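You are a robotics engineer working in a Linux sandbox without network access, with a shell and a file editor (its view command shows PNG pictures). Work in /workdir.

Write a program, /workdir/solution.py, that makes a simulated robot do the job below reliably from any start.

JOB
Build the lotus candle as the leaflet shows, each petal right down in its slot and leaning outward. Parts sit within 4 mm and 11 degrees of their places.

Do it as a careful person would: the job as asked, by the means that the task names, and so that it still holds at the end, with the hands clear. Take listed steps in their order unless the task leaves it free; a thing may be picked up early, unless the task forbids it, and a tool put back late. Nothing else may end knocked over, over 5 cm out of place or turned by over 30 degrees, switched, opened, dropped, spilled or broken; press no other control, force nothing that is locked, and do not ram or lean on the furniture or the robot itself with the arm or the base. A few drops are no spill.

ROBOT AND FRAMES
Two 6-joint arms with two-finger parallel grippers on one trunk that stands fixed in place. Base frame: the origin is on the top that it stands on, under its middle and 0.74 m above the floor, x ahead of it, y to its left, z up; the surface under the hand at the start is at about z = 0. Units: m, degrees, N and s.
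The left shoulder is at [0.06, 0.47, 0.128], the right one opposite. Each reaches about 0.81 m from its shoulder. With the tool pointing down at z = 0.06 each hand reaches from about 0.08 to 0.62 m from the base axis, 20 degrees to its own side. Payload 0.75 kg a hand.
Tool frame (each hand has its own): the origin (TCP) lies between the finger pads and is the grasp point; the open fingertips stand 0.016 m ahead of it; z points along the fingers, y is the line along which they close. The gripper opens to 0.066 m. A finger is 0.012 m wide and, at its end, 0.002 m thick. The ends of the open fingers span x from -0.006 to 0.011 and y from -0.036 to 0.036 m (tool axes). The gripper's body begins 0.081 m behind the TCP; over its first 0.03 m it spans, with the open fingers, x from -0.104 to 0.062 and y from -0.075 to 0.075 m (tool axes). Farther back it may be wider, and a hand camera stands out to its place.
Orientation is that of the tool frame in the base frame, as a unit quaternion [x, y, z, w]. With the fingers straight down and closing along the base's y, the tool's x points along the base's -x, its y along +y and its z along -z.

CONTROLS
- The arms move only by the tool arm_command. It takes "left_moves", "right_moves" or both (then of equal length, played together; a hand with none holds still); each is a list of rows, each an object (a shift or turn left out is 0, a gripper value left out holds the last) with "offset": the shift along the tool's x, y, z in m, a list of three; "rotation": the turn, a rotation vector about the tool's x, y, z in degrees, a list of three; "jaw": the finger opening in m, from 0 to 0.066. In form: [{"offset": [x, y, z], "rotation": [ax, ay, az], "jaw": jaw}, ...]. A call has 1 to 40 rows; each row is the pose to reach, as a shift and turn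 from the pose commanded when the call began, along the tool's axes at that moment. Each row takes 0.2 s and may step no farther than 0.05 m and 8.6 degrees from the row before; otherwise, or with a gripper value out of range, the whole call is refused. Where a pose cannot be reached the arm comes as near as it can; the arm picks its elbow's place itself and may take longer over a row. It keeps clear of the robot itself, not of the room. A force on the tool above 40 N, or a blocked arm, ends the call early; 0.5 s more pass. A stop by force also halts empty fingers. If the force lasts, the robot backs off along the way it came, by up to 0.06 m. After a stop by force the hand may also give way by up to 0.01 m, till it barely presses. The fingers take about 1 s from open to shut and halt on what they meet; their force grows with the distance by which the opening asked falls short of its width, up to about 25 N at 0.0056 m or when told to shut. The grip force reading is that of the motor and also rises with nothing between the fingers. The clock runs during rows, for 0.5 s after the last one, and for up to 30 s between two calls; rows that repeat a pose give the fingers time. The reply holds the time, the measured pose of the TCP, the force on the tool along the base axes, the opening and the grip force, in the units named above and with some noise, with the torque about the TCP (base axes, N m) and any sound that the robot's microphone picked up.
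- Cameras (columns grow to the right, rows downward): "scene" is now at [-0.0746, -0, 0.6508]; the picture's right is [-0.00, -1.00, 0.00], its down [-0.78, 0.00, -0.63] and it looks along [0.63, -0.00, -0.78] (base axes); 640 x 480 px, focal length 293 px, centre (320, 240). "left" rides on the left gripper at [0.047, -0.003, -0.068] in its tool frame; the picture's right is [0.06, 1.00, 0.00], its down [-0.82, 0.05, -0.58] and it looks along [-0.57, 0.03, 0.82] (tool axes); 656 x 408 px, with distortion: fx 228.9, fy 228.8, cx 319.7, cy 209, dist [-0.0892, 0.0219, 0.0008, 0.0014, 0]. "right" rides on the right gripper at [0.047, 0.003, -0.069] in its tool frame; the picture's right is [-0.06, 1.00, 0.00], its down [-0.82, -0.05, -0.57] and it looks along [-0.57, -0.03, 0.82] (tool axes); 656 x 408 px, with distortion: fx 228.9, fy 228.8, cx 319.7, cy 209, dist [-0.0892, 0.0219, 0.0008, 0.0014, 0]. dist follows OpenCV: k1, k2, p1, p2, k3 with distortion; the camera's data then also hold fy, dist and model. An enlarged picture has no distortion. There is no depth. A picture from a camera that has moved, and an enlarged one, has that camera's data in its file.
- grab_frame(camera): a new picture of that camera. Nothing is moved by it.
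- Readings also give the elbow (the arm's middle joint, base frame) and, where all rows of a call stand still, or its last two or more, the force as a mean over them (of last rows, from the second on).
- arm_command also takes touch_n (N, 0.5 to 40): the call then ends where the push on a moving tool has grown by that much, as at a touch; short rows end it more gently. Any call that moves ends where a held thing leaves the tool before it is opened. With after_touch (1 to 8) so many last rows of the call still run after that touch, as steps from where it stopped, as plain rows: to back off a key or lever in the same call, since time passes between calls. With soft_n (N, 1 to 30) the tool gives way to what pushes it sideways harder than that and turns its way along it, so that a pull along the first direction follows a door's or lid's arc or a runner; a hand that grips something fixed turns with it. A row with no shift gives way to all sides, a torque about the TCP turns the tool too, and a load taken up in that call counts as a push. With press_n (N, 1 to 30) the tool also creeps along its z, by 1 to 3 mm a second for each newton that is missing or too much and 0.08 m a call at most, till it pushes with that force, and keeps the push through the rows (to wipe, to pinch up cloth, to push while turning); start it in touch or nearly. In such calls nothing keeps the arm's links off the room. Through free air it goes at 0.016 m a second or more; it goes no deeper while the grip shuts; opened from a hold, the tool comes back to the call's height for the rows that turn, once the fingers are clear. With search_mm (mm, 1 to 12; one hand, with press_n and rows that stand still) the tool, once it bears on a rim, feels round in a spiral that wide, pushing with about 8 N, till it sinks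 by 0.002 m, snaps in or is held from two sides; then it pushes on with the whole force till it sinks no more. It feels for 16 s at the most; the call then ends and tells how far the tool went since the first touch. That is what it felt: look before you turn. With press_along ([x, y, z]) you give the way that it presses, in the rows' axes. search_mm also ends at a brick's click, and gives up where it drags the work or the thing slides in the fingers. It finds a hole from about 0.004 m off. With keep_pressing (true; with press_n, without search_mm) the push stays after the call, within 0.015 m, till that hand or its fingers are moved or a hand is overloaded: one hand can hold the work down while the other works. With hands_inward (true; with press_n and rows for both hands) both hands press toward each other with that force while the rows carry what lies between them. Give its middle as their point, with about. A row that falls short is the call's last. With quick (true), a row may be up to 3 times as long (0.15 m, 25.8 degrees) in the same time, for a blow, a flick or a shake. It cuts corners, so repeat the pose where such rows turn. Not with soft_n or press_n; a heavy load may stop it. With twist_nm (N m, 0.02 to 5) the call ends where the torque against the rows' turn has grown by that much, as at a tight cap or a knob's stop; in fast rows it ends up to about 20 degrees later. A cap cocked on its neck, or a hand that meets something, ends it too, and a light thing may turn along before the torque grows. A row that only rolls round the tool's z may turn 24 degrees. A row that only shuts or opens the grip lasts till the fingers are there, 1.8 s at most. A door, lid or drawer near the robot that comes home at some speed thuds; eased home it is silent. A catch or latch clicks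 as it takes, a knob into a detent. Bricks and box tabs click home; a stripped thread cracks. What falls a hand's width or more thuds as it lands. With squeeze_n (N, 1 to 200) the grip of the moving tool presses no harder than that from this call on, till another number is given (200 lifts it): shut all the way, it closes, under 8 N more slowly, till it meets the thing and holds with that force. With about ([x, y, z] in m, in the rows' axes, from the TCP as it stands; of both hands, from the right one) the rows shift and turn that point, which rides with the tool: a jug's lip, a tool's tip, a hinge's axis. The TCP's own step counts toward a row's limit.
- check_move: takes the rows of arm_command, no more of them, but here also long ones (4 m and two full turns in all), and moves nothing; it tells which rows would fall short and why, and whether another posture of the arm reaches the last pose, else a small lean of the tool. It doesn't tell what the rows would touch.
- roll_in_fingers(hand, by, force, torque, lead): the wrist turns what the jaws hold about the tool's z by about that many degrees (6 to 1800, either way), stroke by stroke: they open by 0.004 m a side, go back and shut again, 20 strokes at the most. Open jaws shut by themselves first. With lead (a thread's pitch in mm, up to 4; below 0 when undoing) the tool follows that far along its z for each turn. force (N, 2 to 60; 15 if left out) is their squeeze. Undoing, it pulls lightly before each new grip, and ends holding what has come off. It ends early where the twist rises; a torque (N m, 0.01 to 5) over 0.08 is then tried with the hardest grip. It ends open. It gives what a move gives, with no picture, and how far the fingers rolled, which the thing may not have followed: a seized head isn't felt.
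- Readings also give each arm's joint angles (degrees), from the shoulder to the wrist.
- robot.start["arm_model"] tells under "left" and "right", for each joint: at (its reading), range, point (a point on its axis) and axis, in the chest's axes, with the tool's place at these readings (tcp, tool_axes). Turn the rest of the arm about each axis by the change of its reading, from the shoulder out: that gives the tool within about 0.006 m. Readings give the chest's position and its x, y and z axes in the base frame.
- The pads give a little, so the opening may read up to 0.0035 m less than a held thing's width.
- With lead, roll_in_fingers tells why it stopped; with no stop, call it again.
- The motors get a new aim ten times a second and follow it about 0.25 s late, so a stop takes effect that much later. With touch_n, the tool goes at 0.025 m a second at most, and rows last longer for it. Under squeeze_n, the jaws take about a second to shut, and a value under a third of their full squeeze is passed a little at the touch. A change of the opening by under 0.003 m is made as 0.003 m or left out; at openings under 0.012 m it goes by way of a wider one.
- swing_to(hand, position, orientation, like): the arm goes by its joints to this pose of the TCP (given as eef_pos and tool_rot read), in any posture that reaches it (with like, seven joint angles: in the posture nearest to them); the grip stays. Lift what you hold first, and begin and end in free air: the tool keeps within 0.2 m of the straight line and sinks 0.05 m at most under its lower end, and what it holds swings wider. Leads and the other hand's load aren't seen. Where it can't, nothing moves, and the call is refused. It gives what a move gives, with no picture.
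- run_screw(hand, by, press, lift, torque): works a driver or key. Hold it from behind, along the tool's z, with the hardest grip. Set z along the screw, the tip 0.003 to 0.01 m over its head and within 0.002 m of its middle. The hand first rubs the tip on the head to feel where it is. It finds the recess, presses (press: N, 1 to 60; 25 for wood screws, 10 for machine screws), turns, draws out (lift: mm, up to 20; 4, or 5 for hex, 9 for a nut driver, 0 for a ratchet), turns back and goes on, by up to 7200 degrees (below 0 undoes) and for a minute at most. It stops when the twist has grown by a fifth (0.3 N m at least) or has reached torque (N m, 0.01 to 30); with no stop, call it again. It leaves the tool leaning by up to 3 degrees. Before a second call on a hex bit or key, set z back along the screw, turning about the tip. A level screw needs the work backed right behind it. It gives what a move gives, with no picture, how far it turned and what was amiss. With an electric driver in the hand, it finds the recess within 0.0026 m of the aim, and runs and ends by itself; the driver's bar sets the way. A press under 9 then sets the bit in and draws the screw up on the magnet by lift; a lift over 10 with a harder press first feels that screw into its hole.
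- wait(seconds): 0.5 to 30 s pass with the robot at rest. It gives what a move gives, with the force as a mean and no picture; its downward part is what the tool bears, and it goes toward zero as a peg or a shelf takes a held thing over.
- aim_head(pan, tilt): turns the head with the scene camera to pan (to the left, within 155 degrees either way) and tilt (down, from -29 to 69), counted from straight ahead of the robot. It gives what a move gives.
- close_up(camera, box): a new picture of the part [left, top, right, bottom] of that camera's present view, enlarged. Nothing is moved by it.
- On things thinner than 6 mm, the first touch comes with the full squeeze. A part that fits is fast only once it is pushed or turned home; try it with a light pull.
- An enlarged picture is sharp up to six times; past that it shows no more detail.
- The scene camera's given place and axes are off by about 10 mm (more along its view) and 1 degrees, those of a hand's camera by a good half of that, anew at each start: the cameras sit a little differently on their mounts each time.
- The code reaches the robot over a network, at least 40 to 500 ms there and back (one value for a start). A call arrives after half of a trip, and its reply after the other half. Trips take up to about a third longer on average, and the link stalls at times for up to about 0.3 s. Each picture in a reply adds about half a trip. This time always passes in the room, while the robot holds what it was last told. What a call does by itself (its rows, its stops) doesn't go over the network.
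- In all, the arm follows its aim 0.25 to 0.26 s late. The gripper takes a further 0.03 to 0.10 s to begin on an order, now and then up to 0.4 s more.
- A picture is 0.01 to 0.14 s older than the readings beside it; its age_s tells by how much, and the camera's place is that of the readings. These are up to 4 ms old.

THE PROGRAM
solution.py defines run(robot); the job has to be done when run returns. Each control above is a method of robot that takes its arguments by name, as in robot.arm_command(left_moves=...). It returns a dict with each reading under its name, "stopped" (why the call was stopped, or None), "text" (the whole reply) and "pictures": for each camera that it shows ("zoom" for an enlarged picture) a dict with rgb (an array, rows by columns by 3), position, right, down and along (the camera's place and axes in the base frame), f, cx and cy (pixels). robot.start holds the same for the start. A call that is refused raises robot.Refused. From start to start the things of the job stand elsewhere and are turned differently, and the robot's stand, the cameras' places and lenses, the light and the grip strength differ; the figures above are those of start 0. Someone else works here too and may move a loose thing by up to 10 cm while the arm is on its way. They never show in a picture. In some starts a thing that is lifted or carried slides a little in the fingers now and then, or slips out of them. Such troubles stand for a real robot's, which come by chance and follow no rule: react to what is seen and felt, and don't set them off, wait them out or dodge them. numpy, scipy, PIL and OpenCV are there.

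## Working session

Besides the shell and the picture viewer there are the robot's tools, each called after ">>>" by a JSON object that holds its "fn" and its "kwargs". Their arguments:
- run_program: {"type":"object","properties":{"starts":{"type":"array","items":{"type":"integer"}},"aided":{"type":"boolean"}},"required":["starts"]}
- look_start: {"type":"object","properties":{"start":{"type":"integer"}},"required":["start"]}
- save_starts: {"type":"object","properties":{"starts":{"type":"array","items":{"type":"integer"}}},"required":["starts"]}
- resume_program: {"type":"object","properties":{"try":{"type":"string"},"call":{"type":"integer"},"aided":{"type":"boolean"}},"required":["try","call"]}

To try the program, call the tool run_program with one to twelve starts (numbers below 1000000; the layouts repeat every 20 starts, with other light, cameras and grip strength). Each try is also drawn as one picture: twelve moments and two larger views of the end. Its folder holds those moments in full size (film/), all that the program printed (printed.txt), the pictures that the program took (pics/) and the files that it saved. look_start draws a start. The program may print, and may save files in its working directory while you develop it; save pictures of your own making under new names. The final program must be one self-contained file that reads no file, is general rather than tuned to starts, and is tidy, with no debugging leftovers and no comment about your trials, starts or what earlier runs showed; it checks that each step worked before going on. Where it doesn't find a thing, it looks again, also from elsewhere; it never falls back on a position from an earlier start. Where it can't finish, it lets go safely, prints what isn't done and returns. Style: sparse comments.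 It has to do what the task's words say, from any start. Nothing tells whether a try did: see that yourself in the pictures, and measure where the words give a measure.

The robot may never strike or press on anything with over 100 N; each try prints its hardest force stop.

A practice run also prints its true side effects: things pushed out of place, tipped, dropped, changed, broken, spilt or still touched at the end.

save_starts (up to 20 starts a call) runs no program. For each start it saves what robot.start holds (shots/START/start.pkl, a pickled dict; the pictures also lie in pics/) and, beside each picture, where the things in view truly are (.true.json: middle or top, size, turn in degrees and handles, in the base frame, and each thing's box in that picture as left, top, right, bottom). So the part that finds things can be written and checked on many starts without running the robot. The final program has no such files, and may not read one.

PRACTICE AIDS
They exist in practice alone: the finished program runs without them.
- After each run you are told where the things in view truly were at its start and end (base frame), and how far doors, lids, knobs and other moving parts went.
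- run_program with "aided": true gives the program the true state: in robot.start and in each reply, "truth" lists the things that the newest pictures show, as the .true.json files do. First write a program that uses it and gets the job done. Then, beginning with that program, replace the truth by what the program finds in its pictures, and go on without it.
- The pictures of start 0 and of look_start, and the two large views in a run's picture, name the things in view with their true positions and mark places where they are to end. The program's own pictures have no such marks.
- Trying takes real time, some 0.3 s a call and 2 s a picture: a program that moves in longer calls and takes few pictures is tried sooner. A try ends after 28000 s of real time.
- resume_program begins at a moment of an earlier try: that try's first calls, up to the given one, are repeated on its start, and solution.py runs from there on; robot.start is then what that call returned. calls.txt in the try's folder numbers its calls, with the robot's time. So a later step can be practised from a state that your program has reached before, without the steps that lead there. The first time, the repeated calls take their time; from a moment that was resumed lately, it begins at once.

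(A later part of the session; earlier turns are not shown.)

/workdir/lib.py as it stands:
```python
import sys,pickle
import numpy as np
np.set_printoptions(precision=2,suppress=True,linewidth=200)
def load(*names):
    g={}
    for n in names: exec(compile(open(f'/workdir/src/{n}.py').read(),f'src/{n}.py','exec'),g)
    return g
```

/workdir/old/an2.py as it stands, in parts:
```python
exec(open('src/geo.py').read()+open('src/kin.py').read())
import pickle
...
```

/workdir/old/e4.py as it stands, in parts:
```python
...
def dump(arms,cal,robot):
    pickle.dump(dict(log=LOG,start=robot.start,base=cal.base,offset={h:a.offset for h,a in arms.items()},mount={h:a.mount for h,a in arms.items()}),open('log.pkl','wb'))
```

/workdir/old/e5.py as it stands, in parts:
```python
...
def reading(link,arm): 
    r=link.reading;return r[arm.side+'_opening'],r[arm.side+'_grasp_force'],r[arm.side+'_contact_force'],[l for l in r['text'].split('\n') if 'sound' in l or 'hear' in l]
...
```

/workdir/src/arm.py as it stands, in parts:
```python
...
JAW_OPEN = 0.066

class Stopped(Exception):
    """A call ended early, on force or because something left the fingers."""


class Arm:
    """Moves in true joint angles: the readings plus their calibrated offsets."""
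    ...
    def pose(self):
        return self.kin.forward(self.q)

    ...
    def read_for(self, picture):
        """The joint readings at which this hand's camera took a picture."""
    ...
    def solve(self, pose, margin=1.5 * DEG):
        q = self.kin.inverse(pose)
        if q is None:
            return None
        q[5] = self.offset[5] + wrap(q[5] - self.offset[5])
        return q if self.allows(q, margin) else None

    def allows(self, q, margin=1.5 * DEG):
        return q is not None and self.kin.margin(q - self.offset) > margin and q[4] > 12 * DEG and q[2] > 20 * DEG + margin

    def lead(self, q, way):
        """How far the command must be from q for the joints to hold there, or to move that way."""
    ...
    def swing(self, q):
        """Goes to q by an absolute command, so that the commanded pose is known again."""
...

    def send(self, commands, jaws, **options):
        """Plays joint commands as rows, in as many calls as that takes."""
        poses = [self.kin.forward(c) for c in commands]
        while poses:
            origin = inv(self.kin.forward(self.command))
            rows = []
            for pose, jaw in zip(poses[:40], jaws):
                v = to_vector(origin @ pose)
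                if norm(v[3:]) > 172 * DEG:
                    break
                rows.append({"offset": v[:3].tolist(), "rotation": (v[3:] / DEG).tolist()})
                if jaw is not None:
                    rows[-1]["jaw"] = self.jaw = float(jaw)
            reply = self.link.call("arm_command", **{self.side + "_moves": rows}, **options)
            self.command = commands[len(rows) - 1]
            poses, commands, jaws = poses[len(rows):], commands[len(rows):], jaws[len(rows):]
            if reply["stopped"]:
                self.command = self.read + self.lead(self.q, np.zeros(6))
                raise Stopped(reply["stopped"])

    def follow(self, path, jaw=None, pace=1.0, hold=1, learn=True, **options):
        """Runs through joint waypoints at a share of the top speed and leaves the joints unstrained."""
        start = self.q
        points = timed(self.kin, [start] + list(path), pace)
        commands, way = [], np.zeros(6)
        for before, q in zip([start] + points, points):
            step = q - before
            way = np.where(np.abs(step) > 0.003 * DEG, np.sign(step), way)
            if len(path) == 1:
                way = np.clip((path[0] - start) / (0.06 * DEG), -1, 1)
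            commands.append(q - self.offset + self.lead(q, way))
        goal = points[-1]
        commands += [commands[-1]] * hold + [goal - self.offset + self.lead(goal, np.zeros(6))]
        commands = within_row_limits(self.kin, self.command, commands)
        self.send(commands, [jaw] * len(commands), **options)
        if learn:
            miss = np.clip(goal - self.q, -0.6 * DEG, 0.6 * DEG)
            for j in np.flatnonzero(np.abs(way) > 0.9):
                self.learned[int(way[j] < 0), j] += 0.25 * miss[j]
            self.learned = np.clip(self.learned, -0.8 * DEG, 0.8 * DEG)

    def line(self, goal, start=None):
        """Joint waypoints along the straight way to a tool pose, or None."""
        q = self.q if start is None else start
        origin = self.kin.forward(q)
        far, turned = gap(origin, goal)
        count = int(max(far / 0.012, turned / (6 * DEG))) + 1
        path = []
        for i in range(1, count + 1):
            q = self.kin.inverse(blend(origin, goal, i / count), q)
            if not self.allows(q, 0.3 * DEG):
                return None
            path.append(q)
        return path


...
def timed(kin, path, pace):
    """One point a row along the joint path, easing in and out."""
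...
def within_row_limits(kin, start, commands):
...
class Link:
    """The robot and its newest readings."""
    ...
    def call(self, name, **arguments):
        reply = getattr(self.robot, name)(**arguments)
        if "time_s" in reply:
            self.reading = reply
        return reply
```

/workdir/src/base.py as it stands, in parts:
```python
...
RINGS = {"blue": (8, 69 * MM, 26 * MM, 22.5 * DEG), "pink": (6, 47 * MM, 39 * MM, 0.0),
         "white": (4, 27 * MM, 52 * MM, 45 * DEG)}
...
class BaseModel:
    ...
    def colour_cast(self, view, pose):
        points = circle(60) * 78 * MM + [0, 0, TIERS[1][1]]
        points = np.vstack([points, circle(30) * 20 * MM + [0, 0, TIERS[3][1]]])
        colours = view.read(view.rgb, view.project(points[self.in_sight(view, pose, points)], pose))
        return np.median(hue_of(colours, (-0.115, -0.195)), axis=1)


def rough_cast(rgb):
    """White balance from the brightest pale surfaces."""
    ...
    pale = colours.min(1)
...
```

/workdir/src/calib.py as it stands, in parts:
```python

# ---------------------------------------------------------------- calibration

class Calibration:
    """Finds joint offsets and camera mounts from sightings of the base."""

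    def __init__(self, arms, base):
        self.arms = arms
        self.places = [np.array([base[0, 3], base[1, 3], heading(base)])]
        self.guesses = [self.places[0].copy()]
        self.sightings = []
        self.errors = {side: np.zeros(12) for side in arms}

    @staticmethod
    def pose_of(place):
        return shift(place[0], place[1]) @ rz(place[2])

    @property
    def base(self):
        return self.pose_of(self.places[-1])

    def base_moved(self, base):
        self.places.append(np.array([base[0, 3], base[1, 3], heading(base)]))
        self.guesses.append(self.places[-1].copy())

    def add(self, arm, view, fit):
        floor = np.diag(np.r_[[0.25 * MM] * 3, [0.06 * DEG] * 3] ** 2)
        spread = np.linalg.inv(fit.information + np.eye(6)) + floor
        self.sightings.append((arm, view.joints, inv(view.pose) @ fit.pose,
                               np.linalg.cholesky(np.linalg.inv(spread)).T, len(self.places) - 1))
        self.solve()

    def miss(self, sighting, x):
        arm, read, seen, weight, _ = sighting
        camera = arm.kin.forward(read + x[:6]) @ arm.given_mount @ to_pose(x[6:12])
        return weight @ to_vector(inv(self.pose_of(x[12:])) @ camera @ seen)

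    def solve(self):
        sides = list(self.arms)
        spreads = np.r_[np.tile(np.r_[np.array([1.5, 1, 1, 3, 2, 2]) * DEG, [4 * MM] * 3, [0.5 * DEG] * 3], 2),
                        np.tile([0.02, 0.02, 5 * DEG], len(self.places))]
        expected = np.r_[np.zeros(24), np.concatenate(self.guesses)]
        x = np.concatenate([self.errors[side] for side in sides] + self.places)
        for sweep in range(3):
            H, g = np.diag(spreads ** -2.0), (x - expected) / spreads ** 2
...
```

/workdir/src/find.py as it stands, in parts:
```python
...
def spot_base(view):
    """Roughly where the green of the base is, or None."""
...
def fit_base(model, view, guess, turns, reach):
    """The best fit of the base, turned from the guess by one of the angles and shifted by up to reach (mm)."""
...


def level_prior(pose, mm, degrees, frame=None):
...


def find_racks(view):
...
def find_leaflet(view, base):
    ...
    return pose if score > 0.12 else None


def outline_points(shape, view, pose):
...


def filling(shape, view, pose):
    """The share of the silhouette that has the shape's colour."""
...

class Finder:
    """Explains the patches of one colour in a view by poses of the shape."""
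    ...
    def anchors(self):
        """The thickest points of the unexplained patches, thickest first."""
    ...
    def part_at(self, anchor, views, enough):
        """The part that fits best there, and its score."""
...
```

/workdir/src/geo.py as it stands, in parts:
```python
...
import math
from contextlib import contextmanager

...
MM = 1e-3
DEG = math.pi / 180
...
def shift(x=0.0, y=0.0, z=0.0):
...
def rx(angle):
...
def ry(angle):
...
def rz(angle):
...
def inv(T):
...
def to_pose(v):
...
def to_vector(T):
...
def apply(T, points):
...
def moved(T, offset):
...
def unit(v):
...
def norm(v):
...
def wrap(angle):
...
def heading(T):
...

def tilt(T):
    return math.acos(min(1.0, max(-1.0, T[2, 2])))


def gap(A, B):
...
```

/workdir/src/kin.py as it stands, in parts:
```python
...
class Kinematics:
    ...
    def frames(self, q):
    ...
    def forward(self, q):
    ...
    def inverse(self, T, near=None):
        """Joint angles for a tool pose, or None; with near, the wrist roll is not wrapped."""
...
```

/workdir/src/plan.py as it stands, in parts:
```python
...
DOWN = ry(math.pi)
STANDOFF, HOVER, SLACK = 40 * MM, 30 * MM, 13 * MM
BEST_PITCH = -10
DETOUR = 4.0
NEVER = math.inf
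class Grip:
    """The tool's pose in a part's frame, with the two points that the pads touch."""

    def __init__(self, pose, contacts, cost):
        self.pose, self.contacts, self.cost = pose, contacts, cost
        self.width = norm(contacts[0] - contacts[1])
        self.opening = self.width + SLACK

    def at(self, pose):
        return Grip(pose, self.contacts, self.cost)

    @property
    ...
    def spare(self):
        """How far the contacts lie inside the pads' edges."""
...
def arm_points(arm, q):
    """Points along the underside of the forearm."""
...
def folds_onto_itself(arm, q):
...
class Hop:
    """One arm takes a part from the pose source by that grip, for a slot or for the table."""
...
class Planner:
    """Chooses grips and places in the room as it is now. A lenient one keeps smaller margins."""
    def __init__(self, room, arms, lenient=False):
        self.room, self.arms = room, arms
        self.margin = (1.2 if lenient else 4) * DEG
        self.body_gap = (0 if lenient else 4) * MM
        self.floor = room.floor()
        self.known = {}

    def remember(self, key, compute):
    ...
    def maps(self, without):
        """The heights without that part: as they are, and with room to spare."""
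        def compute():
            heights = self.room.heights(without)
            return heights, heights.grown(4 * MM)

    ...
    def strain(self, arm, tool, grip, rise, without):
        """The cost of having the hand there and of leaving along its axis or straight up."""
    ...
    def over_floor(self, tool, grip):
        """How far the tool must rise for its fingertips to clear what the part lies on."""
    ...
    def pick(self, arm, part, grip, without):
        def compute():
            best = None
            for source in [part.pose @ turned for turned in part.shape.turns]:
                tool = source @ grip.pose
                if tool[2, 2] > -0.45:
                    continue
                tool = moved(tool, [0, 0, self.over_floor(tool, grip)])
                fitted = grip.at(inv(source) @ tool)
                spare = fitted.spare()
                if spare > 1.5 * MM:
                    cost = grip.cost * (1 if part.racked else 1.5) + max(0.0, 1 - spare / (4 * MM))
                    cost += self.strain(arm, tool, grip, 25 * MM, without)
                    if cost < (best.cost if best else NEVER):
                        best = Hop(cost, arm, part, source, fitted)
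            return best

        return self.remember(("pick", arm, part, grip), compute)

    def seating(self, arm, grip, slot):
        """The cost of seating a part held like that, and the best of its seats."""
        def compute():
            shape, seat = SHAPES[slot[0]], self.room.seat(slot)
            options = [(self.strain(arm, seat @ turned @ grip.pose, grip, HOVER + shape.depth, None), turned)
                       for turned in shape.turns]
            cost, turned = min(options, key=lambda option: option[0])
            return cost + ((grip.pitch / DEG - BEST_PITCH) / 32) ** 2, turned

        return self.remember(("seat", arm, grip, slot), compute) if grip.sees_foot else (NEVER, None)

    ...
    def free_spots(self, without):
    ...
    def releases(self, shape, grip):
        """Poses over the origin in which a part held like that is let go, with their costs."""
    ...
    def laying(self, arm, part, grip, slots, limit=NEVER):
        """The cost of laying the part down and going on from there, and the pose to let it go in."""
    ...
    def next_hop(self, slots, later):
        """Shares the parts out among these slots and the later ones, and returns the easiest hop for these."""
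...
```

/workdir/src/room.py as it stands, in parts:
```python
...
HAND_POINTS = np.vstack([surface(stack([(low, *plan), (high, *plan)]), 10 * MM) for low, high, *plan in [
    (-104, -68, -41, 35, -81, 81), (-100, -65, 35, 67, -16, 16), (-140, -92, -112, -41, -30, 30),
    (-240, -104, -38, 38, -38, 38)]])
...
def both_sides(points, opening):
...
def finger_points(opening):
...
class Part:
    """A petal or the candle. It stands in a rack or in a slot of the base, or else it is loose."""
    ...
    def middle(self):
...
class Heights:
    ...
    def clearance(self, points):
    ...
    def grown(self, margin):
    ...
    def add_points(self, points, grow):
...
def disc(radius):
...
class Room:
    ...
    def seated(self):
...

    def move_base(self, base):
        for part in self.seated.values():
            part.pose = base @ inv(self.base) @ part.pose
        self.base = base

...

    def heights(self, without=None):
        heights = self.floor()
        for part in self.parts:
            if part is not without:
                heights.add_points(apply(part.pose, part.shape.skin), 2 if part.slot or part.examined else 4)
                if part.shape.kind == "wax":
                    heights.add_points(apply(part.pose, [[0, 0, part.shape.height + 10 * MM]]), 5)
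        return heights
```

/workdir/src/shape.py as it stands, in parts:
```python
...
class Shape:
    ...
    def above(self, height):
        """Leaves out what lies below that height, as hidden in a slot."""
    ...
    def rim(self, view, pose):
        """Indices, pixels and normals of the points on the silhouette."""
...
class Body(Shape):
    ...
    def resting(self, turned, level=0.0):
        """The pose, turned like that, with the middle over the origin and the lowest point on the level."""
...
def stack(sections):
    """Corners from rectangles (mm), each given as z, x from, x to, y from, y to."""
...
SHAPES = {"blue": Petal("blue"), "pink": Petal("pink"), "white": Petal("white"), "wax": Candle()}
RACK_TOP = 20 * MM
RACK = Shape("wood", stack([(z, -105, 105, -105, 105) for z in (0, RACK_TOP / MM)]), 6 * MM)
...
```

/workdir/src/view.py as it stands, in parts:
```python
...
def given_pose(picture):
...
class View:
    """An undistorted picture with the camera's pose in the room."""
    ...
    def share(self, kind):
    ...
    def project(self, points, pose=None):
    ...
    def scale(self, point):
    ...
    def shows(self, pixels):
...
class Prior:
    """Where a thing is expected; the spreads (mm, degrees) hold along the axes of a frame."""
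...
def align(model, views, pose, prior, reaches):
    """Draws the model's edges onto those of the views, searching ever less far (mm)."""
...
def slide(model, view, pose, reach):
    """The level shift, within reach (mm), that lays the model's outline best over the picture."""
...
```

```bash
cd /workdir && cat > t7.py <<'E'
from lib import *
import collections
globals().update(load('geo','kin','view','base','shape','room','find','arm','plan'))
class R: pass
for s,pt in((16,(.194,-.482)),(10,(.232,-.441))):
    r=R();r.start=pickle.load(open(f'shots/{s}/start.pkl','rb'));link=Link(r);arms=[Arm(link,h) for h in('left','right')]
    parts,racks,leaf,B=pickle.load(open(f'v/room{s}.pkl','rb'))
    room=Room([a.kin.shoulder*[1,1,0] for a in arms]);room.base,room.racks,room.leaflet=B,racks,leaf
    ps=[Part(SHAPES[k],P,rk) for k,P,rk in parts];p=min(ps,key=lambda p:norm(p.middle[:2]-pt));room.parts=[p];p.examined=True
    print(s,p.pose[:3],apply(inv(racks[0]),p.middle),apply(inv(racks[1]),p.middle))
    pl=Planner(room,arms);arm=arms[1];C=collections.Counter();tight,_=pl.maps(p)
    for g in GRIPS['pink']:
        tool=p.pose@g.pose
        if tool[2,2]>-.45: continue
        tool=moved(tool,[0,0,pl.over_floor(tool,g)])
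        if g.at(inv(p.pose)@tool).spare()<1.5e-3: C['spare']+=1;continue
        q=arm.solve(tool,4*DEG)
        if q is None: C['ik']+=1;continue
        if folds_onto_itself(arm,q): C['fold']+=1;continue
        if not all(arm.allows(arm.kin.inverse(T,q),4*DEG) for T in[tool@shift(z=-.04),moved(tool,[0,0,.025])]): C['exit']+=1;continue
        if tight.clearance(apply(tool,finger_points(g.opening)))<0: C['finger']+=1;continue
        if tight.clearance(apply(tool,HAND_POINTS))<.005: C['body']+=1;continue
        if tight.clearance(arm_points(arm,q))<.005: C['fore']+=1;continue
        C['ok']+=1;print(round(g.pitch/DEG),g.cost,q/DEG,list(c for c,_ in pl.releases(p.shape,g)))
    print(C)
E
python t7.py
```

```text
16 [[-0.14  0.94 -0.32  0.21]
 [-0.33 -0.35 -0.88 -0.45]
 [-0.94 -0.02  0.35  0.  ]] [-0.28 -0.61  0.01] [-0.14 -0.1   0.01]
Counter({'spare': 410, 'finger': 80, 'ik': 2})
10 [[ 0.   -0.67  0.74  0.2 ]
 [ 0.73 -0.51 -0.46 -0.43]
 [ 0.69  0.54  0.49 -0.  ]] [-0.11 -0.6   0.02] [-0.07  0.12  0.02]
Counter({'spare': 326, 'finger': 90})
```

```bash
cd /workdir && python - <<'E'
p='src/plan.py';s=open(p).read()
s=s.replace("STANDOFF, HOVER, SLACK = 40 * MM, 30 * MM, 13 * MM","STANDOFF, HOVER = 40 * MM, 30 * MM\nWIDE, NARROW = 13 * MM, 6 * MM")
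s=s.replace('''    def __init__(self, pose, contacts, cost):
        self.pose, self.contacts, self.cost = pose, contacts, cost
        self.width = norm(contacts[0] - contacts[1])
        self.opening = self.width + SLACK

    def at(self, pose):
        return Grip(pose, self.contacts, self.cost)
''','''    def __init__(self, pose, contacts, cost, slack=WIDE):
        self.pose, self.contacts, self.cost = pose, contacts, cost
        self.width = norm(contacts[0] - contacts[1])
        self.opening = self.width + slack

    def at(self, pose, slack=WIDE):
        return Grip(pose, self.contacts, self.cost, slack)
''')
a=s.index("            best = None\n            for source in");b=s.index('        return self.remember(("pick"')
s=s[:a]+'''            best = None
            for slack, turned in itertools.product((WIDE, NARROW), part.shape.turns):
                source = part.pose @ turned
                tool = source @ grip.pose
                if tool[2, 2] > -0.45 or (best and slack == NARROW):
                    continue
                tool = moved(tool, [0, 0, self.over_floor(tool, grip.at(tool, slack))])
                fitted = grip.at(inv(source) @ tool, slack)
                spare = fitted.spare()
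                if spare > 1.5 * MM:
                    cost = grip.cost * (1 if part.racked else 1.5) + max(0.0, 1 - spare / (4 * MM))
                    cost += self.strain(arm, tool, fitted, 25 * MM, without) + 1.5 * (slack == NARROW)
                    if cost < (best.cost if best else NEVER):
                        best = Hop(cost, arm, part, source, fitted)
            return best

'''+s[b:]
s=s.replace("self.floor = room.floor()\n","self.grow = (0 if lenient else 2) * MM\n        self.floor = room.floor(self.grow)\n")
s=s.replace("self.room.heights(without)","self.room.heights(without, self.grow)")
open(p,'w').write(s)
p='src/room.py';s=open(p).read()
s=s.replace('''    def heights(self, without=None):
        heights = self.floor()
''','''    def heights(self, without=None, grow=2 * MM):
        heights = self.floor(grow)
''')
s=s.replace("2 if part.slot or part.examined else 4)","1 + (grow > 0) + (0 if part.slot or part.examined else 2))")
s=s.replace('''                heights.add_points(apply(part.pose, part.shape.skin), 1 + (grow > 0) + (0 if part.slot or part.examined else 2))
''','''                doubt = 0 if part.slot or part.examined else 2
                heights.add_points(apply(part.pose, part.shape.skin), max(round(grow / MM), 1) + doubt)
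''')
open(p,'w').write(s)

p='src/arm.py';s=open(p).read()
a=s.index("    def follow(self");b=s.index("    def line(self")
s=s[:a]+'''    def follow(self, *legs, jaw=None, learn=True):
        """Runs through legs, each of joint waypoints and a share of the top speed; leaves the joints unstrained."""
        start = self.q
        points = []
        for path, pace in legs:
            points += timed(self.kin, [points[-1] if points else start] + list(path), pace)
        commands, way = [], np.zeros(6)
        for before, q in zip([start] + points, points):
            step = q - before
            way = np.where(np.abs(step) > 0.003 * DEG, np.sign(step), way)
            if len(legs) == len(legs[0][0]) == 1:
                way = np.clip((points[-1] - start) / (0.06 * DEG), -1, 1)
            commands.append(q - self.offset + self.lead(q, way))
        goal = points[-1]
        commands += [commands[-1], goal - self.offset + self.lead(goal, np.zeros(6))]
        self.send(within_row_limits(self.kin, self.command, commands), jaw)
        if learn:
            miss = np.clip(goal - self.q, -0.6 * DEG, 0.6 * DEG)
            for j in np.flatnonzero(np.abs(way) > 0.9):
                self.learned[int(way[j] < 0), j] += 0.25 * miss[j]
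            self.learned = np.clip(self.learned, -0.8 * DEG, 0.8 * DEG)

    def set_jaw(self, opening, **options):
        self.send([self.command] * 2, opening, **options)

    def glide(self, goal, pace, **options):
        self.follow((self.line(goal), pace), **options)

'''+s[b:]
s=s.replace('''"""Joint waypoints along the straight way to a tool pose, or None."""''','''"""Joint waypoints along the straight way to a tool pose."""''')
s=s.replace('''            if not self.allows(q, 0.3 * DEG):
                return None
''','''            if not self.allows(q, 0.0):
                raise Trouble(f"the {self.side} arm cannot go straight there")
''')
s=s.replace('''class Stopped(Exception):
    """A call ended early, on force or because something left the fingers."""
''','''class Trouble(Exception):
    """A step did not go as planned."""


class Stopped(Trouble):
    """A call ended early, on force or because something left the fingers."""
''')
a=s.index("    def send(self");b=s.index("    def follow(self")
s=s[:a]+'''    def send(self, commands, jaw, **options):
        """Plays joint commands as rows, in as many calls as that takes."""
        while commands:
            origin = inv(self.kin.forward(self.command))
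            steps = [to_vector(origin @ self.kin.forward(command)) for command in commands[:40]]
            rows = [{"offset": v[:3].tolist(), "rotation": (v[3:] / DEG).tolist()}
                    for v in itertools.takewhile(lambda v: norm(v[3:]) < 172 * DEG, steps)]
            if jaw is not None:
                rows[0]["jaw"] = self.jaw = float(min(jaw, JAW_OPEN))
            reply = self.link.call("arm_command", **{self.side + "_moves": rows}, **options)
            self.command, commands = commands[len(rows) - 1], commands[len(rows):]
            if reply["stopped"]:
                self.command = self.read + self.lead(self.q, np.zeros(6))
                raise Stopped(reply["stopped"])

'''+s[b:]
open(p,'w').write(s)

p='src/calib.py';s=open(p).read()
open(p,'w').write('''

# ---------------------------------------------------------------- calibration

class Calibration:
    """Finds joint offsets, camera mounts and the base's place from sightings of the base."""

    def __init__(self, arms, base):
        self.arms = arms
        self.expected = np.r_[np.zeros(24), base[:2, 3], heading(base)]
        self.spreads = np.r_[np.tile(np.r_[np.array([1.5, 1, 1, 3, 2, 2]) * DEG, [4 * MM] * 3, [0.5 * DEG] * 3], 2),
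                             0.02, 0.02, 5 * DEG]
        self.state = self.expected.copy()
        self.sightings = []

    @property
    def base(self):
        return on_floor(*self.state[24:])

    def count(self, arm):
        return sum(sighting[0] is arm for sighting in self.sightings)

    def add(self, arm, view, fit):
        floor = np.diag(np.r_[[0.25 * MM] * 3, [0.06 * DEG] * 3] ** 2)
        spread = np.linalg.inv(fit.information + np.eye(6)) + floor
        own = np.r_[np.arange(12) + 12 * self.arms.index(arm), 24, 25, 26]
        self.sightings.append((arm, own, view.joints, inv(view.pose) @ fit.pose,
                               np.linalg.cholesky(np.linalg.inv(spread)).T))
        self.solve()

    @staticmethod
    def miss(sighting, x):
        arm, _, read, seen, weight = sighting
        camera = arm.kin.forward(read + x[:6]) @ arm.given_mount @ to_pose(x[6:12])
        return weight @ to_vector(inv(on_floor(*x[12:])) @ camera @ seen)

    def misfits(self):
        return [norm(self.miss(sighting, self.state[sighting[1]])) for sighting in self.sightings]

    def solve(self):
        x = self.state
        for sweep in range(4):
            H, g = np.diag(self.spreads ** -2.0), (x - self.expected) / self.spreads ** 2
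            for sighting in self.sightings:
                own = sighting[1]
                miss = self.miss(sighting, x[own])
                J = np.array([(self.miss(sighting, x[own] + d) - miss) / 1e-6 for d in np.eye(15) * 1e-6]).T
                w = 1 / (1 + (miss @ miss / 30 if sweep else 0))
                H[np.ix_(own, own)] += w * J.T @ J
                g[own] += w * J.T @ miss
            x = x - np.linalg.solve(H, g)
        self.state = x
        for arm, errors in zip(self.arms, x[:24].reshape(2, 12)):
            arm.offset, arm.mount = errors[:6], arm.given_mount @ to_pose(errors[6:])
''')
p='src/geo.py';s=open(p).read()
s=s.replace('''def tilt(T):''','''def on_floor(x, y, angle):
    return shift(x, y) @ rz(angle)


def levelled(T):
    return on_floor(T[0, 3], T[1, 3], heading(T))


def tilt(T):''')
open(p,'w').write(s)
E
cat > src/route.py <<'E'


# ---------------------------------------------------------------- ways through the air

PARK = np.array([0, -25, 85, 0, 100, 0]) * DEG
CRUISE = 0.112
SIGHT = unit(np.array([0, -0.33, 1]))


class Router:
    """Finds ways for a hand, given with its load as points in the tool's frame."""

    def __init__(self, arm, heights, points, margin):
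        self.arm, self.points, self.margin = arm, points, margin
        self.tight, self.roomy = heights, heights.grown(margin)

    def clearance(self, heights, a, b):
        far, turned = gap(self.arm.kin.forward(a), self.arm.kin.forward(b))
        count = int(max(far / (6 * MM), np.abs(b - a).max() / (3 * DEG))) + 1
        lowest = NEVER
        for q in np.linspace(b, a, count):
            points = np.vstack([apply(self.arm.kin.forward(q), self.points), arm_points(self.arm, q)])
            lowest = min(lowest, heights.clearance(points))
        return lowest

    def lifted(self, q, height, pull):
        """The posture with the hand's lowest point that high, drawn toward the shoulder by at least pull."""
        kin = self.arm.kin
        T = kin.forward(q)
        up = max(height - apply(T, self.points)[:, 2].min(), 0.0)
        inward = unit((kin.shoulder - kin.frames(q)[4][:3, 3]) * [1, 1, 0])
        for extra in (0, 0.01, 0.02, 0.035, 0.05, 0.08):
            high = kin.inverse(moved(T, inward * (pull + extra) + [0, 0, up]), q)
            if self.arm.allows(high, 0.5 * DEG) and not folds_onto_itself(self.arm, high):
                return high
        high = q.copy()
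        while apply(kin.forward(high), self.points)[:, 2].min() < height and high[1] > -80 * DEG:
            high[1] -= 2 * DEG
        return high

    def leaves(self, low, high):
        return self.clearance(self.tight, low, high) > min(self.clearance(self.tight, low, low), 0.0) - 1.5 * MM

    def way(self, goal):
        """The two high postures between which the hand crosses over to the goal."""
        start = self.arm.q
        for height, first, second in itertools.product((CRUISE, CRUISE + 0.03, CRUISE + 0.07, CRUISE + 0.14),
                                                       (0, 0.04, 0.1), (0, 0.04, 0.1)):
            a, b = self.lifted(start, height, first), self.lifted(goal, height, second)
            if self.leaves(start, a) and self.leaves(goal, b):
                ends = min(self.clearance(self.roomy, a, a), self.clearance(self.roomy, b, b))
                if ends > 0 and self.clearance(self.roomy, a, b) > 0:
                    return a, b
        return None

    def viewpoints(self, point, distances, slant):
        """Postures in free air from which the camera sees the point, each with the direction of sight."""
        leans = [rz(2 * math.pi * i / 8) @ rx(angle * DEG) @ rz(-2 * math.pi * i / 8)
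                 for angle in (18, 36) for i in range(8)]
        found = []
        for far, lean, yaw in itertools.product(distances, [np.eye(4)] + leans, range(0, 360, 20)):
            T = lean @ rz(yaw * DEG) @ DOWN
            camera = T @ self.arm.mount
            ray = camera[:3, :3] @ SIGHT
            T = moved(T, point - ray * far - camera[:3, 3])
            q = self.arm.solve(T, 6 * DEG) if -ray[2] > math.cos(slant) else None
            if q is None or folds_onto_itself(self.arm, q) or self.clearance(self.roomy, q, q) < 0:
                continue
            if apply(T, self.points)[:, 2].min() > 2 * self.margin:
                found.append((q, ray))
        return found


def most_different(postures, count):
    spread = np.array(postures) * [1, 1, 1, 1.5, 1.5, 0.7]
    chosen = [0]
    while len(chosen) < min(count, len(postures)):
        chosen.append(int(np.min([np.linalg.norm(spread - spread[i], axis=1) for i in chosen], 0).argmax()))
    return [postures[i] for i in chosen]
E
cat > src/eyes.py <<'E'


# ---------------------------------------------------------------- taking and reading pictures

FINGER_MASK = stack([(16, -4, 8, 0, 2), (-38, -25, 21, 3.5, 24), (-50, -29, 29, 3.5, 27)])
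NEEDED = {"blue": 8, "pink": 6, "white": 4, "wax": 1}


@contextmanager
def covering(view, masks):
    """Hides those parts of the view for a while."""
    before = view.covered
    view.covered = before.copy()
    for mask in masks:
        view.covered |= cv2.dilate(mask, disc(3))
    try:
        yield
    finally:
        view.covered = before


def distance_to(view, part):
    return norm(part.middle - view.pose[:3, 3])


class Flower:
    """The base and what is seated in it, as one rigid model."""

    def __init__(self, model, room):
        self.model = model
        self.members = [(part.shape, inv(room.base) @ part.pose) for part in room.seated.values()]

    def outline(self, view, pose):
        blue = [shape.rim(view, pose @ T)[1:] for shape, T in self.members if shape.kind == "blue"]
        if len(blue) < 4:
            return self.model.outline(view, pose)
        return *(np.vstack(column) for column in zip(*blue)), view.share("blue")

    def match(self, view, pose, reach, fine):
        found = []
        eye = apply(inv(pose), view.pose[:3, 3])
        with covering(view, []):
            for shape, T in sorted(self.members, key=lambda member: norm(apply(member[1], member[0].middle) - eye)):
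                with shape.above(shape.depth + MM):
                    found.append(shape.match(view, pose @ T, reach, fine))
                found[-1].points = apply(T, found[-1].points)
                view.covered |= shape.mask(view, pose @ T)
            edges = self.model.match(view, pose, reach, fine)
        for name in ("points", "normals", "weights", "targets"):
            setattr(edges, name, np.concatenate([getattr(one, name) for one in found + [edges]]))
        return edges


class Eyes:
    def __init__(self, link, room):
        self.link, self.room = link, room
        self.model = BaseModel()
        self.head = link.robot.start["pictures"]["scene"]
        self.correction = np.eye(4)
        self.cast = None
        self.phantoms = []

    def zoom(self, camera, box):
        return self.link.call("close_up", camera=camera, box=[int(edge) for edge in box])["pictures"]["zoom"]

    def zoom_on(self, camera, picture, middle, radius):
        size = np.array(picture["rgb"].shape[1::-1])
        half = size * min(max(radius / size[1], 0.085), 0.5)
        corner = np.clip(middle - half, 0, size - 2 * half)
        return self.zoom(camera, np.r_[corner, corner + 2 * half])

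    def scene(self):
        """The head camera's whole view, at twice its size."""
        h, w = np.array(self.head["rgb"].shape[:2]) // 2
        tiles = [[self.zoom("scene", [x, y, x + w, y + h]) for x in (0, w)] for y in (0, h)]
        picture = dict(tiles[0][0], rgb=np.vstack([np.hstack([tile["rgb"] for tile in row]) for row in tiles]))
        cast = rough_cast(picture["rgb"]) if self.cast is None else self.cast
        return View(picture, given_pose(picture) @ self.correction, cast)

    def scene_at(self, scene, point, radius):
        ratio = self.head["f"] / scene.f
        picture = self.zoom_on("scene", self.head, scene.project(point) * ratio, radius * scene.scale(point) * ratio)
        return View(picture, scene.pose, scene.cast)

    def hand(self, arm, point, radius, holding=False):
        """A hand camera's view of what lies within radius of the point, with the fingers covered."""
        whole = self.link.robot.start["pictures"][arm.side]
        local = apply(inv(arm.pose @ arm.mount), point)
        depth = max(local[2], 0.02)
        ideal = local[:2] / depth
        bent = ideal / (1 - whole["dist"][0] * (ideal @ ideal))
        picture = self.zoom_on(arm.side, whole, bent * whole["f"] + [whole["cx"], whole["cy"]], radius / depth * whole["f"])
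        read = arm.read_for(picture)
        tool = arm.kin.forward(read + arm.offset)
        view = View(picture, tool @ arm.mount, arm.cast, read)
        for finger in both_sides(FINGER_MASK.reshape(-1, 3), arm.opening):
            pixels = view.project(finger[finger[:, 0] > 0] if holding else finger, tool)
            cv2.fillConvexPoly(view.covered, cv2.convexHull(pixels.clip(-9000, 9000).astype(np.int32)), 1)
        view.covered = cv2.dilate(view.covered, disc(2))
        return view

    def masks(self, view, parts):
        ahead = inv(view.pose)
        return [part.shape.mask(view, part.pose) for part in parts if apply(ahead, part.middle)[2] > 0.04]

    def in_front(self, view, part):
        """Masks of the other parts that hide this one or would be taken for it."""
        return self.masks(view, [other for other in self.room.parts if other is not part and (
            other.shape is part.shape or distance_to(view, other) < distance_to(view, part))])

    def fit_part(self, view, part, prior, reaches, sunk=False):
        shape = part.shape
        with covering(view, self.in_front(view, part)), shape.above(shape.depth + MM if sunk else -1):
            fit = align(shape, [view], prior.pose, prior, reaches)
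            fit.score *= min(1.0, filling(shape, view, fit.pose) / 0.7)
        return fit

    def fit_slots(self, view, reach):
        """The base as a hand camera sees it, by its free slots and its rim."""
        self.model.filled = set(self.room.seated)
        with covering(view, self.masks(view, self.room.parts)):
            reaches = [r for r in (4, 3, 2, 1, 0.6, 0.4) if r <= reach]
            return align(self.model, [view], self.room.base, Prior(self.room.base, reach / 2, reach / 5), reaches)

    def fit_flower(self, view, guess, turns, reach):
        self.model.filled = set(self.room.seated)
        flower = Flower(self.model, self.room)
        tries = sorted((slide(flower, view, guess @ rz(angle * DEG), reach) for angle in turns), key=lambda t: -t[1])
        return max((align(flower, [view], pose, Prior(pose, [10, 10, 1], [0.3, 0.3, 5]), [5, 4, 3, 2, 1.5, 1, 0.6])
                    for pose, _ in tries[:3]), key=lambda fit: fit.score)

    def sight_base(self):
        """The scene, and the bare base as it shows there; the head turns if it must."""
        for pan in (None, 25, -25):
            if pan is not None:
                self.link.call("aim_head", pan=pan, tilt=50)
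            scene = self.scene()
            spot = spot_base(scene)
            if spot is not None:
                close = self.scene_at(scene, spot + [0, 0, 0.03], 0.125)
                fit = fit_base(self.model, close, shift(*spot), range(-90, 90, 6), 20)
                if fit.score > 0.45:
                    scene.cast = self.cast = self.model.colour_cast(close, fit.pose)
                    scene.shares.clear()
                    return scene, fit.pose
        raise Trouble("the base is not in sight")

    def anchor(self, scene, seen, base):
        """Corrects the head camera's pose so that the base, as seen, comes to lie at its true place."""
        corrected = base @ inv(seen) @ scene.pose
        self.correction = self.correction @ inv(scene.pose) @ corrected
        scene.pose, self.room.base = corrected, base

    def track_base(self, scene):
        """Follows the base if it has been moved."""
        base = self.room.base
        fit = self.fit_flower(self.scene_at(scene, base[:3, 3] + [0, 0, 0.04], 0.13), base, [0], 4)
        if fit.score < 0.5:
            guesses = [self.fit_flower(scene, base, range(-20, 21, 10), 120).pose[:3, 3], spot_base(scene)]
            for spot in (spot for spot in guesses if spot is not None and fit.score < 0.5):
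                close = self.scene_at(scene, spot + [0, 0, 0.04], 0.15)
                again = self.fit_flower(close, on_floor(*spot[:2], heading(base)), range(-42, 43, 6), 30)
                fit = max(fit, again, key=lambda one: one.score)
        if fit.score < 0.35:
            raise Trouble("the base is not in sight")
        if norm(fit.pose[:2, 3] - base[:2, 3]) > 1.5 * MM or abs(wrap(heading(fit.pose) - heading(base))) > DEG:
            self.room.move_base(levelled(fit.pose))

    def still_seated(self, view):
        """Frees the slots whose parts do not show in them."""
        for part in list(self.room.seated.values()):
            nearer = [other for other in self.room.parts if distance_to(view, other) < distance_to(view, part)]
            with covering(view, self.masks(view, nearer)):
                inside = outline_points(part.shape, view, part.pose)
                if view.shows(inside).mean() > 0.25 and filling(part.shape, view, part.pose) < 0.35:
                    self.room.parts.remove(part)

    def adopt(self, part):
        """Adds a part that has been found; one that stands right in a free slot counts as seated."""
        part.slot = self.room.slot_of(part)
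        self.room.parts.append(part)

    def survey(self):
        """Finds everything anew; the arms must be out of the way."""
        room, scene = self.room, self.scene()
        self.track_base(scene)
        room.racks = find_racks(scene) or room.racks
        if room.seated:
            self.still_seated(self.scene_at(scene, room.base[:3, 3] + [0, 0, 0.05], 0.13))
        earlier, room.parts = room.parts, list(room.seated.values())
        for kind, shape in SHAPES.items():
            wanted = NEEDED[kind] - sum(slot[0] == kind for slot in room.seated)
            found = Finder(scene, shape, room, room.seated.values()).parts() if wanted else []
            real = [(part, score) for part, score in found if score > 0.6 or not any(
                other.shape is shape and norm(other.middle - part.middle) < 0.02 for other in self.phantoms)]
            for part, _ in sorted(real, key=lambda pair: -pair[1])[:wanted]:
                near = [old for old in earlier if old.shape is shape and norm(old.middle - part.middle) < 0.02]
                part.failures = max([old.failures for old in near], default=0)
                room.parts.append(part)
E
cat > src/job.py <<'E'


# ---------------------------------------------------------------- the job

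STEPS = [[("blue", i) for i in (0, 2, 4, 6)], [("blue", i) for i in (1, 3, 5, 7)],
         [("pink", i) for i in (1, 3, 5)], [("pink", i) for i in (0, 2, 4)],
         [("white", i) for i in range(4)], [("wax", 0)]]
CLOSE = [4, 3, 2, 1, 0.6, 0.4]


class Job:
    def __init__(self, robot):
        self.link = Link(robot)
        self.arms = [Arm(self.link, side) for side in ("left", "right")]
        self.room = Room([arm.kin.shoulder * [1, 1, 0] for arm in self.arms])
        self.eyes = Eyes(self.link, self.room)
        self.held = None
        self.busy = None
        self.surveyed = None
        self.searches = 0

    # ---- moving about

    def router(self, arm, margin=15 * MM, heights=None):
        held = self.held if self.held and self.held.arm is arm else None
        points = [HAND_POINTS, finger_points(arm.opening), finger_points(arm.opening if held else JAW_OPEN - 0.012)]
        if held:
            points.append(apply(inv(held.grip.pose), held.part.shape.cloud))
        return Router(arm, heights or self.room.heights(held and held.part), np.vstack(points), margin)

    def travel(self, arm, goal, jaw=None, descend=True, router=None):
        """Crosses over to above the goal and, unless told not to, goes down to it."""
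        if self.busy not in (None, arm):
            self.park()
        self.busy = arm
        way = (router or self.router(arm)).way(goal) or self.router(arm, 5 * MM).way(goal)
        if way is None:
            raise Trouble(f"no free way for the {arm.side} arm")
        arm.follow(([way[0]], 0.7), ([way[1]], 1.0), *[([goal], 0.6)] * descend, jaw=jaw)

    def park(self):
        if self.busy:
            self.travel(self.busy, PARK)
            self.busy.swing(PARK)
            self.busy = None

    def reach(self, arm, tool):
        q = arm.solve(tool, 0.3 * DEG)
        if q is None:
            raise Trouble(f"out of the {arm.side} arm's reach")
        return q

    # ---- getting ready

    def calibrate(self):
        """Learns how the arms and cameras truly sit; tells whether the base stayed put meanwhile."""
        room, eyes = self.room, self.eyes
        scene, seen = eyes.sight_base()
        eyes.anchor(scene, seen, levelled(seen))
        room.leaflet = find_leaflet(scene, room.base)
        unknown = room.floor()
        np.maximum(unknown.grid, 0.062, out=unknown.grid)
        calibration, before = Calibration(self.arms, room.base), room.base
        for arm in self.arms:
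            router = self.router(arm, 32 * MM, unknown)
            options = router.viewpoints(room.base[:3, 3] + [0, 0, 0.04], (0.165, 0.2, 0.24), 55 * DEG)
            postures = most_different([q for q, _ in options], 14)
            for q in sorted(postures[:8], key=lambda q: q[5]) + postures[8:]:
                if calibration.count(arm) < 8 and router.way(q):
                    self.travel(arm, q, router=router)
                    self.sight_for(calibration, arm)
            self.travel(arm, PARK, router=router)
            self.park()
        scene, seen = eyes.sight_base()
        seen = max((seen @ rz(angle) for angle in (0, math.pi)), key=lambda T: T[:2, 0] @ before[:2, 0])
        stayed = norm(seen[:2, 3] - before[:2, 3]) < 2.5 * MM and abs(wrap(heading(seen) - heading(before))) < DEG
        if not stayed or min(map(calibration.count, self.arms)) < 5 or np.median(calibration.misfits()) > 4:
            return False
        eyes.anchor(scene, seen, calibration.base)
        room.leaflet = find_leaflet(scene, room.base)
        return True

    def sight_for(self, calibration, arm):
        known, model = calibration.count(arm), self.eyes.model
        view = self.eyes.hand(arm, calibration.base[:3, 3] + [0, 0, 0.03], 0.125 if known < 3 else 0.1)
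        if not known:
            view.cast = rough_cast(view.rgb)
        fit = fit_base(model, view, calibration.base, *(((-8, -4, 0, 4, 8), 35) if known < 3 else ((-2, 0, 2), 12)))
        if fit.score > 0.5:
            arm.cast = (arm.cast * known + model.colour_cast(view, fit.pose)) / (known + 1)
            calibration.add(arm, view, fit)

    # ---- looking at loose parts

    def outlooks(self, point, distances, without):
        """An arm that can look at the point, and its postures with a free line of sight."""
        heights = self.room.heights(without)
        for arm in sorted(self.arms, key=lambda arm: norm(point - arm.kin.shoulder) - 0.15 * (arm is self.busy)):
            for far in distances:
                options = self.router(arm).viewpoints(point, [far], 48 * DEG)
                free = [(q, ray) for q, ray in options
                        if heights.clearance(point - np.outer(np.linspace(0.02, far, 40), ray)) > 0]
                if len(free) > 3:
                    return arm, free
        return None, []

    def examine(self, part):
        """Finds from two sides how a loose part lies."""
        room, point = self.room, part.middle
        arm, options = self.outlooks(point, (0.15, 0.19, 0.24, 0.3), part)
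        views, rays = [], []
        for _ in range(2 if options else 0):
            def awkward(option):
                apart = min([math.acos(min(1.0, option[1] @ ray)) for ray in rays], default=0.0)
                wanted = abs(apart - 45 * DEG) if rays else abs(math.acos(-option[1][2]) - 15 * DEG)
                return wanted + 0.12 * np.abs(option[0] - arm.q).max()

            q, ray = min(options, key=awkward)
            self.travel(arm, q, jaw=JAW_OPEN)
            views.append(self.eyes.hand(arm, point, 0.06))
            rays.append(ray)
        room.parts.remove(part)
        found = views and self.eyes.identify(views, part.shape, point)
        if not found:
            self.eyes.phantoms.append(part)
            raise Trouble(f"no {NAMES[part.shape.kind]} where one was seen")
        found.failures = part.failures
        self.eyes.adopt(found)

    def search(self, shape):
        """Looks over the table with the hands for parts that the head camera does not see."""
        room, centre = self.room, self.room.base[:3, 3] + [0, 0, 0.05]
        grid = [np.array([x, y, 0.03]) for x in (0.12, 0.3, 0.48) for y in (-0.5, -0.3, -0.1, 0.1, 0.3, 0.5)]
        edges = [] if room.leaflet is None else apply(room.leaflet, [[0.06, 0.25, 0.02], [0.06, -0.25, 0.02]])
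        for point in [centre, *edges, *sorted(grid, key=lambda p: (p[1] < 0, norm(p - centre)))]:
            arm, options = self.outlooks(point, (0.22, 0.28), None)
            if options:
                q, _ = min(options, key=lambda option: option[1][2] + 0.03 * np.abs(option[0] - arm.q).max())
                self.travel(arm, q, jaw=JAW_OPEN)
                found = Finder(self.eyes.hand(arm, point, 0.15), shape, room, room.parts).parts()
                fresh = [part for part, score in found if score > 0.4 and all(
                    norm(part.middle - other.middle) > 0.02 for other in room.parts if other.shape is shape)]
                if fresh:
                    room.parts.append(fresh[0])
                    return True
        return False

    # ---- picking up

    def fetch(self, hop):
        arm, part, grip = hop.arm, hop.part, hop.grip
        part.pose = hop.source
        part.failures += 1
        self.travel(arm, self.reach(arm, part.pose @ grip.pose @ shift(z=-STANDOFF)), jaw=grip.opening)
        frame = shift(*part.middle)
        prior = Prior(part.pose, [5, 5, 1], [1.5, 1.5, 6], frame)
        fit = self.eyes.fit_part(self.eyes.hand(arm, part.middle, 0.042), part, prior, [6, 5] + CLOSE, part.racked)
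        if fit.score < 0.55:
            part.racked = part.examined = False
            print(f"The {NAMES[part.shape.kind]} is not as expected; looking again.")
            return
        slip, turned = gap(part.pose @ shift(*part.shape.middle), fit.pose @ shift(*part.shape.middle))
        if slip > (6 if part.racked else 3) * MM or turned > 8 * DEG:
            part.pose, part.examined = self.room.settled(part, fit.pose), True
            return
        tool = fit.pose @ grip.pose
        near = arm.line(tool @ shift(z=-22 * MM))
        arm.follow((near, 0.4), (arm.line(tool, near[-1]), 0.2))
        if norm(arm.pose[:3, 3] - tool[:3, 3]) > 0.8 * MM:
            arm.glide(tool, 0.2)
        grip = grip.at(inv(fit.pose) @ arm.pose)
        self.held = Hop(0.0, arm, part, fit.pose, grip, hop.goal)
        arm.set_jaw(0.0, squeeze_n=200)
        if not -7 * MM < arm.opening - grip.width < 3 * MM:
            self.held = None
            arm.set_jaw(hop.grip.opening)
            arm.glide(tool @ shift(z=-STANDOFF), 0.3)
            raise Trouble(f"the grip missed the {NAMES[part.shape.kind]}")
        arm.glide(moved(arm.pose, [0, 0, 22 * MM]), 0.2)
        racked, part.racked = part.racked, False
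        if not racked:
            self.see_held(0.04)

    def see_held(self, radius, sunk=False):
        """Finds how the part lies in the fingers, and returns the view."""
        arm, part, grip = self.held.arm, self.held.part, self.held.grip
        if arm.opening < 5 * MM:
            raise Trouble(f"the {NAMES[part.shape.kind]} has left the fingers")
        part.pose = arm.pose @ inv(grip.pose)
        view = self.eyes.hand(arm, apply(part.pose, part.shape.middle * 0.6), radius, holding=True)
        pivot = arm.pose @ shift(*apply(inv(grip.pose), grip.contacts.mean(0)))
        best = None
        for angle in (0, 18, -18, 36, -36, 60, -60, 90, -90):
            guess = pivot @ ry(angle * DEG) @ inv(pivot) @ part.pose
            wide = best is not None or radius > 0.039
            prior = Prior(guess, 3, [6, 14 if wide else 5, 6], pivot)
            fit = self.eyes.fit_part(view, part, prior, [6] * wide + CLOSE, sunk)
            best = fit if best is None or fit.score > best.score + 0.05 else best
            if best.score > 0.7:
                break
        if best.score > 0.4:
            part.pose = best.pose
            self.held.grip = grip.at(inv(best.pose) @ view.pose @ inv(arm.mount))
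        self.held.cost = best.score
        return view

    # ---- putting down

    def deliver(self, slots):
        arm, part, grip = self.held.arm, self.held.part, self.held.grip
        planner = Planner(self.room, self.arms, lenient=True)
        slots = [slot for slot in slots if slot[0] == part.shape.kind]
        wanted = [self.held.goal] if self.held.goal in slots else slots
        options = [(*planner.seating(arm, grip, slot, part), slot) for slot in slots]
        cost, turned, slot = min(options, key=lambda option: option[0] + DETOUR * (option[2] not in wanted),
                                 default=(NEVER, None, None))
        if cost < NEVER and (slot in wanted or self.held.goal is None):
            return self.seat(slot, turned)
        for planner in (Planner(self.room, self.arms), planner):
            pose = planner.laying(arm, part, grip, wanted)[1]
            if pose is not None:
                return self.lay(pose)
        if cost < NEVER:
            return self.seat(slot, turned)
        self.set_down()

    def seat(self, slot, turned):
        arm, part, room = self.held.arm, self.held.part, self.room
        depth = part.shape.depth

        def tool_at(height, base):
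            return moved(room.seat(slot, base) @ turned, [0, 0, depth + height]) @ self.held.grip.pose

        self.travel(arm, self.reach(arm, tool_at(HOVER, room.base)), descend=False)
        planned = self.held.grip
        self.see_held(0.04)
        if gap(planned.pose, self.held.grip.pose)[1] > 6 * DEG or gap(planned.pose, self.held.grip.pose)[0] > 5 * MM:
            return
        if not self.eyes.base_in_place(self.eyes.hand(arm, room.base[:3, 3] + [0, 0, 0.03], 0.1)):
            return self.follow_base()
        hover = self.reach(arm, tool_at(HOVER, room.base))
        arm.follow(([hover], 0.5), (arm.line(tool_at(5 * MM, room.base), hover), 0.25))
        for attempt in range(3):
            base = self.line_up(slot, tool_at)
            arm.glide(tool_at(-depth - 1.5 * MM, base), 0.08, learn=False)
            self.see_held(0.038, sunk=True)
            if room.sits(part.pose, room.seat(slot, base), 1.5 * MM):
                break
            arm.glide(moved(arm.pose, [0, 0, max(room.seat(slot, base)[2, 3] + depth + 6 * MM - part.pose[2, 3], MM)]), 0.15)
        else:
            arm.glide(moved(arm.pose, [0, 0, HOVER - 6 * MM]), 0.2)
            self.held.goal = None
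            raise Trouble(f"the {NAMES[slot[0]]} does not go into its slot")
        self.let_go()
        part.examined = True
        prior = Prior(part.pose, 2, 4)
        fit = self.eyes.fit_part(self.eyes.hand(arm, part.middle, 0.042), part, prior, CLOSE[1:], sunk=True)
        part.pose = room.base @ inv(base) @ fit.pose
        if fit.score > 0.4 and room.sits(part.pose, room.seat(slot), 2 * MM):
            part.slot, part.failures = slot, 0
            print(f"The {NAMES[slot[0]]} is seated ({len(room.seated)} of {sum(NEEDED.values())}).")
        else:
            part.examined = False

    def line_up(self, slot, tool_at):
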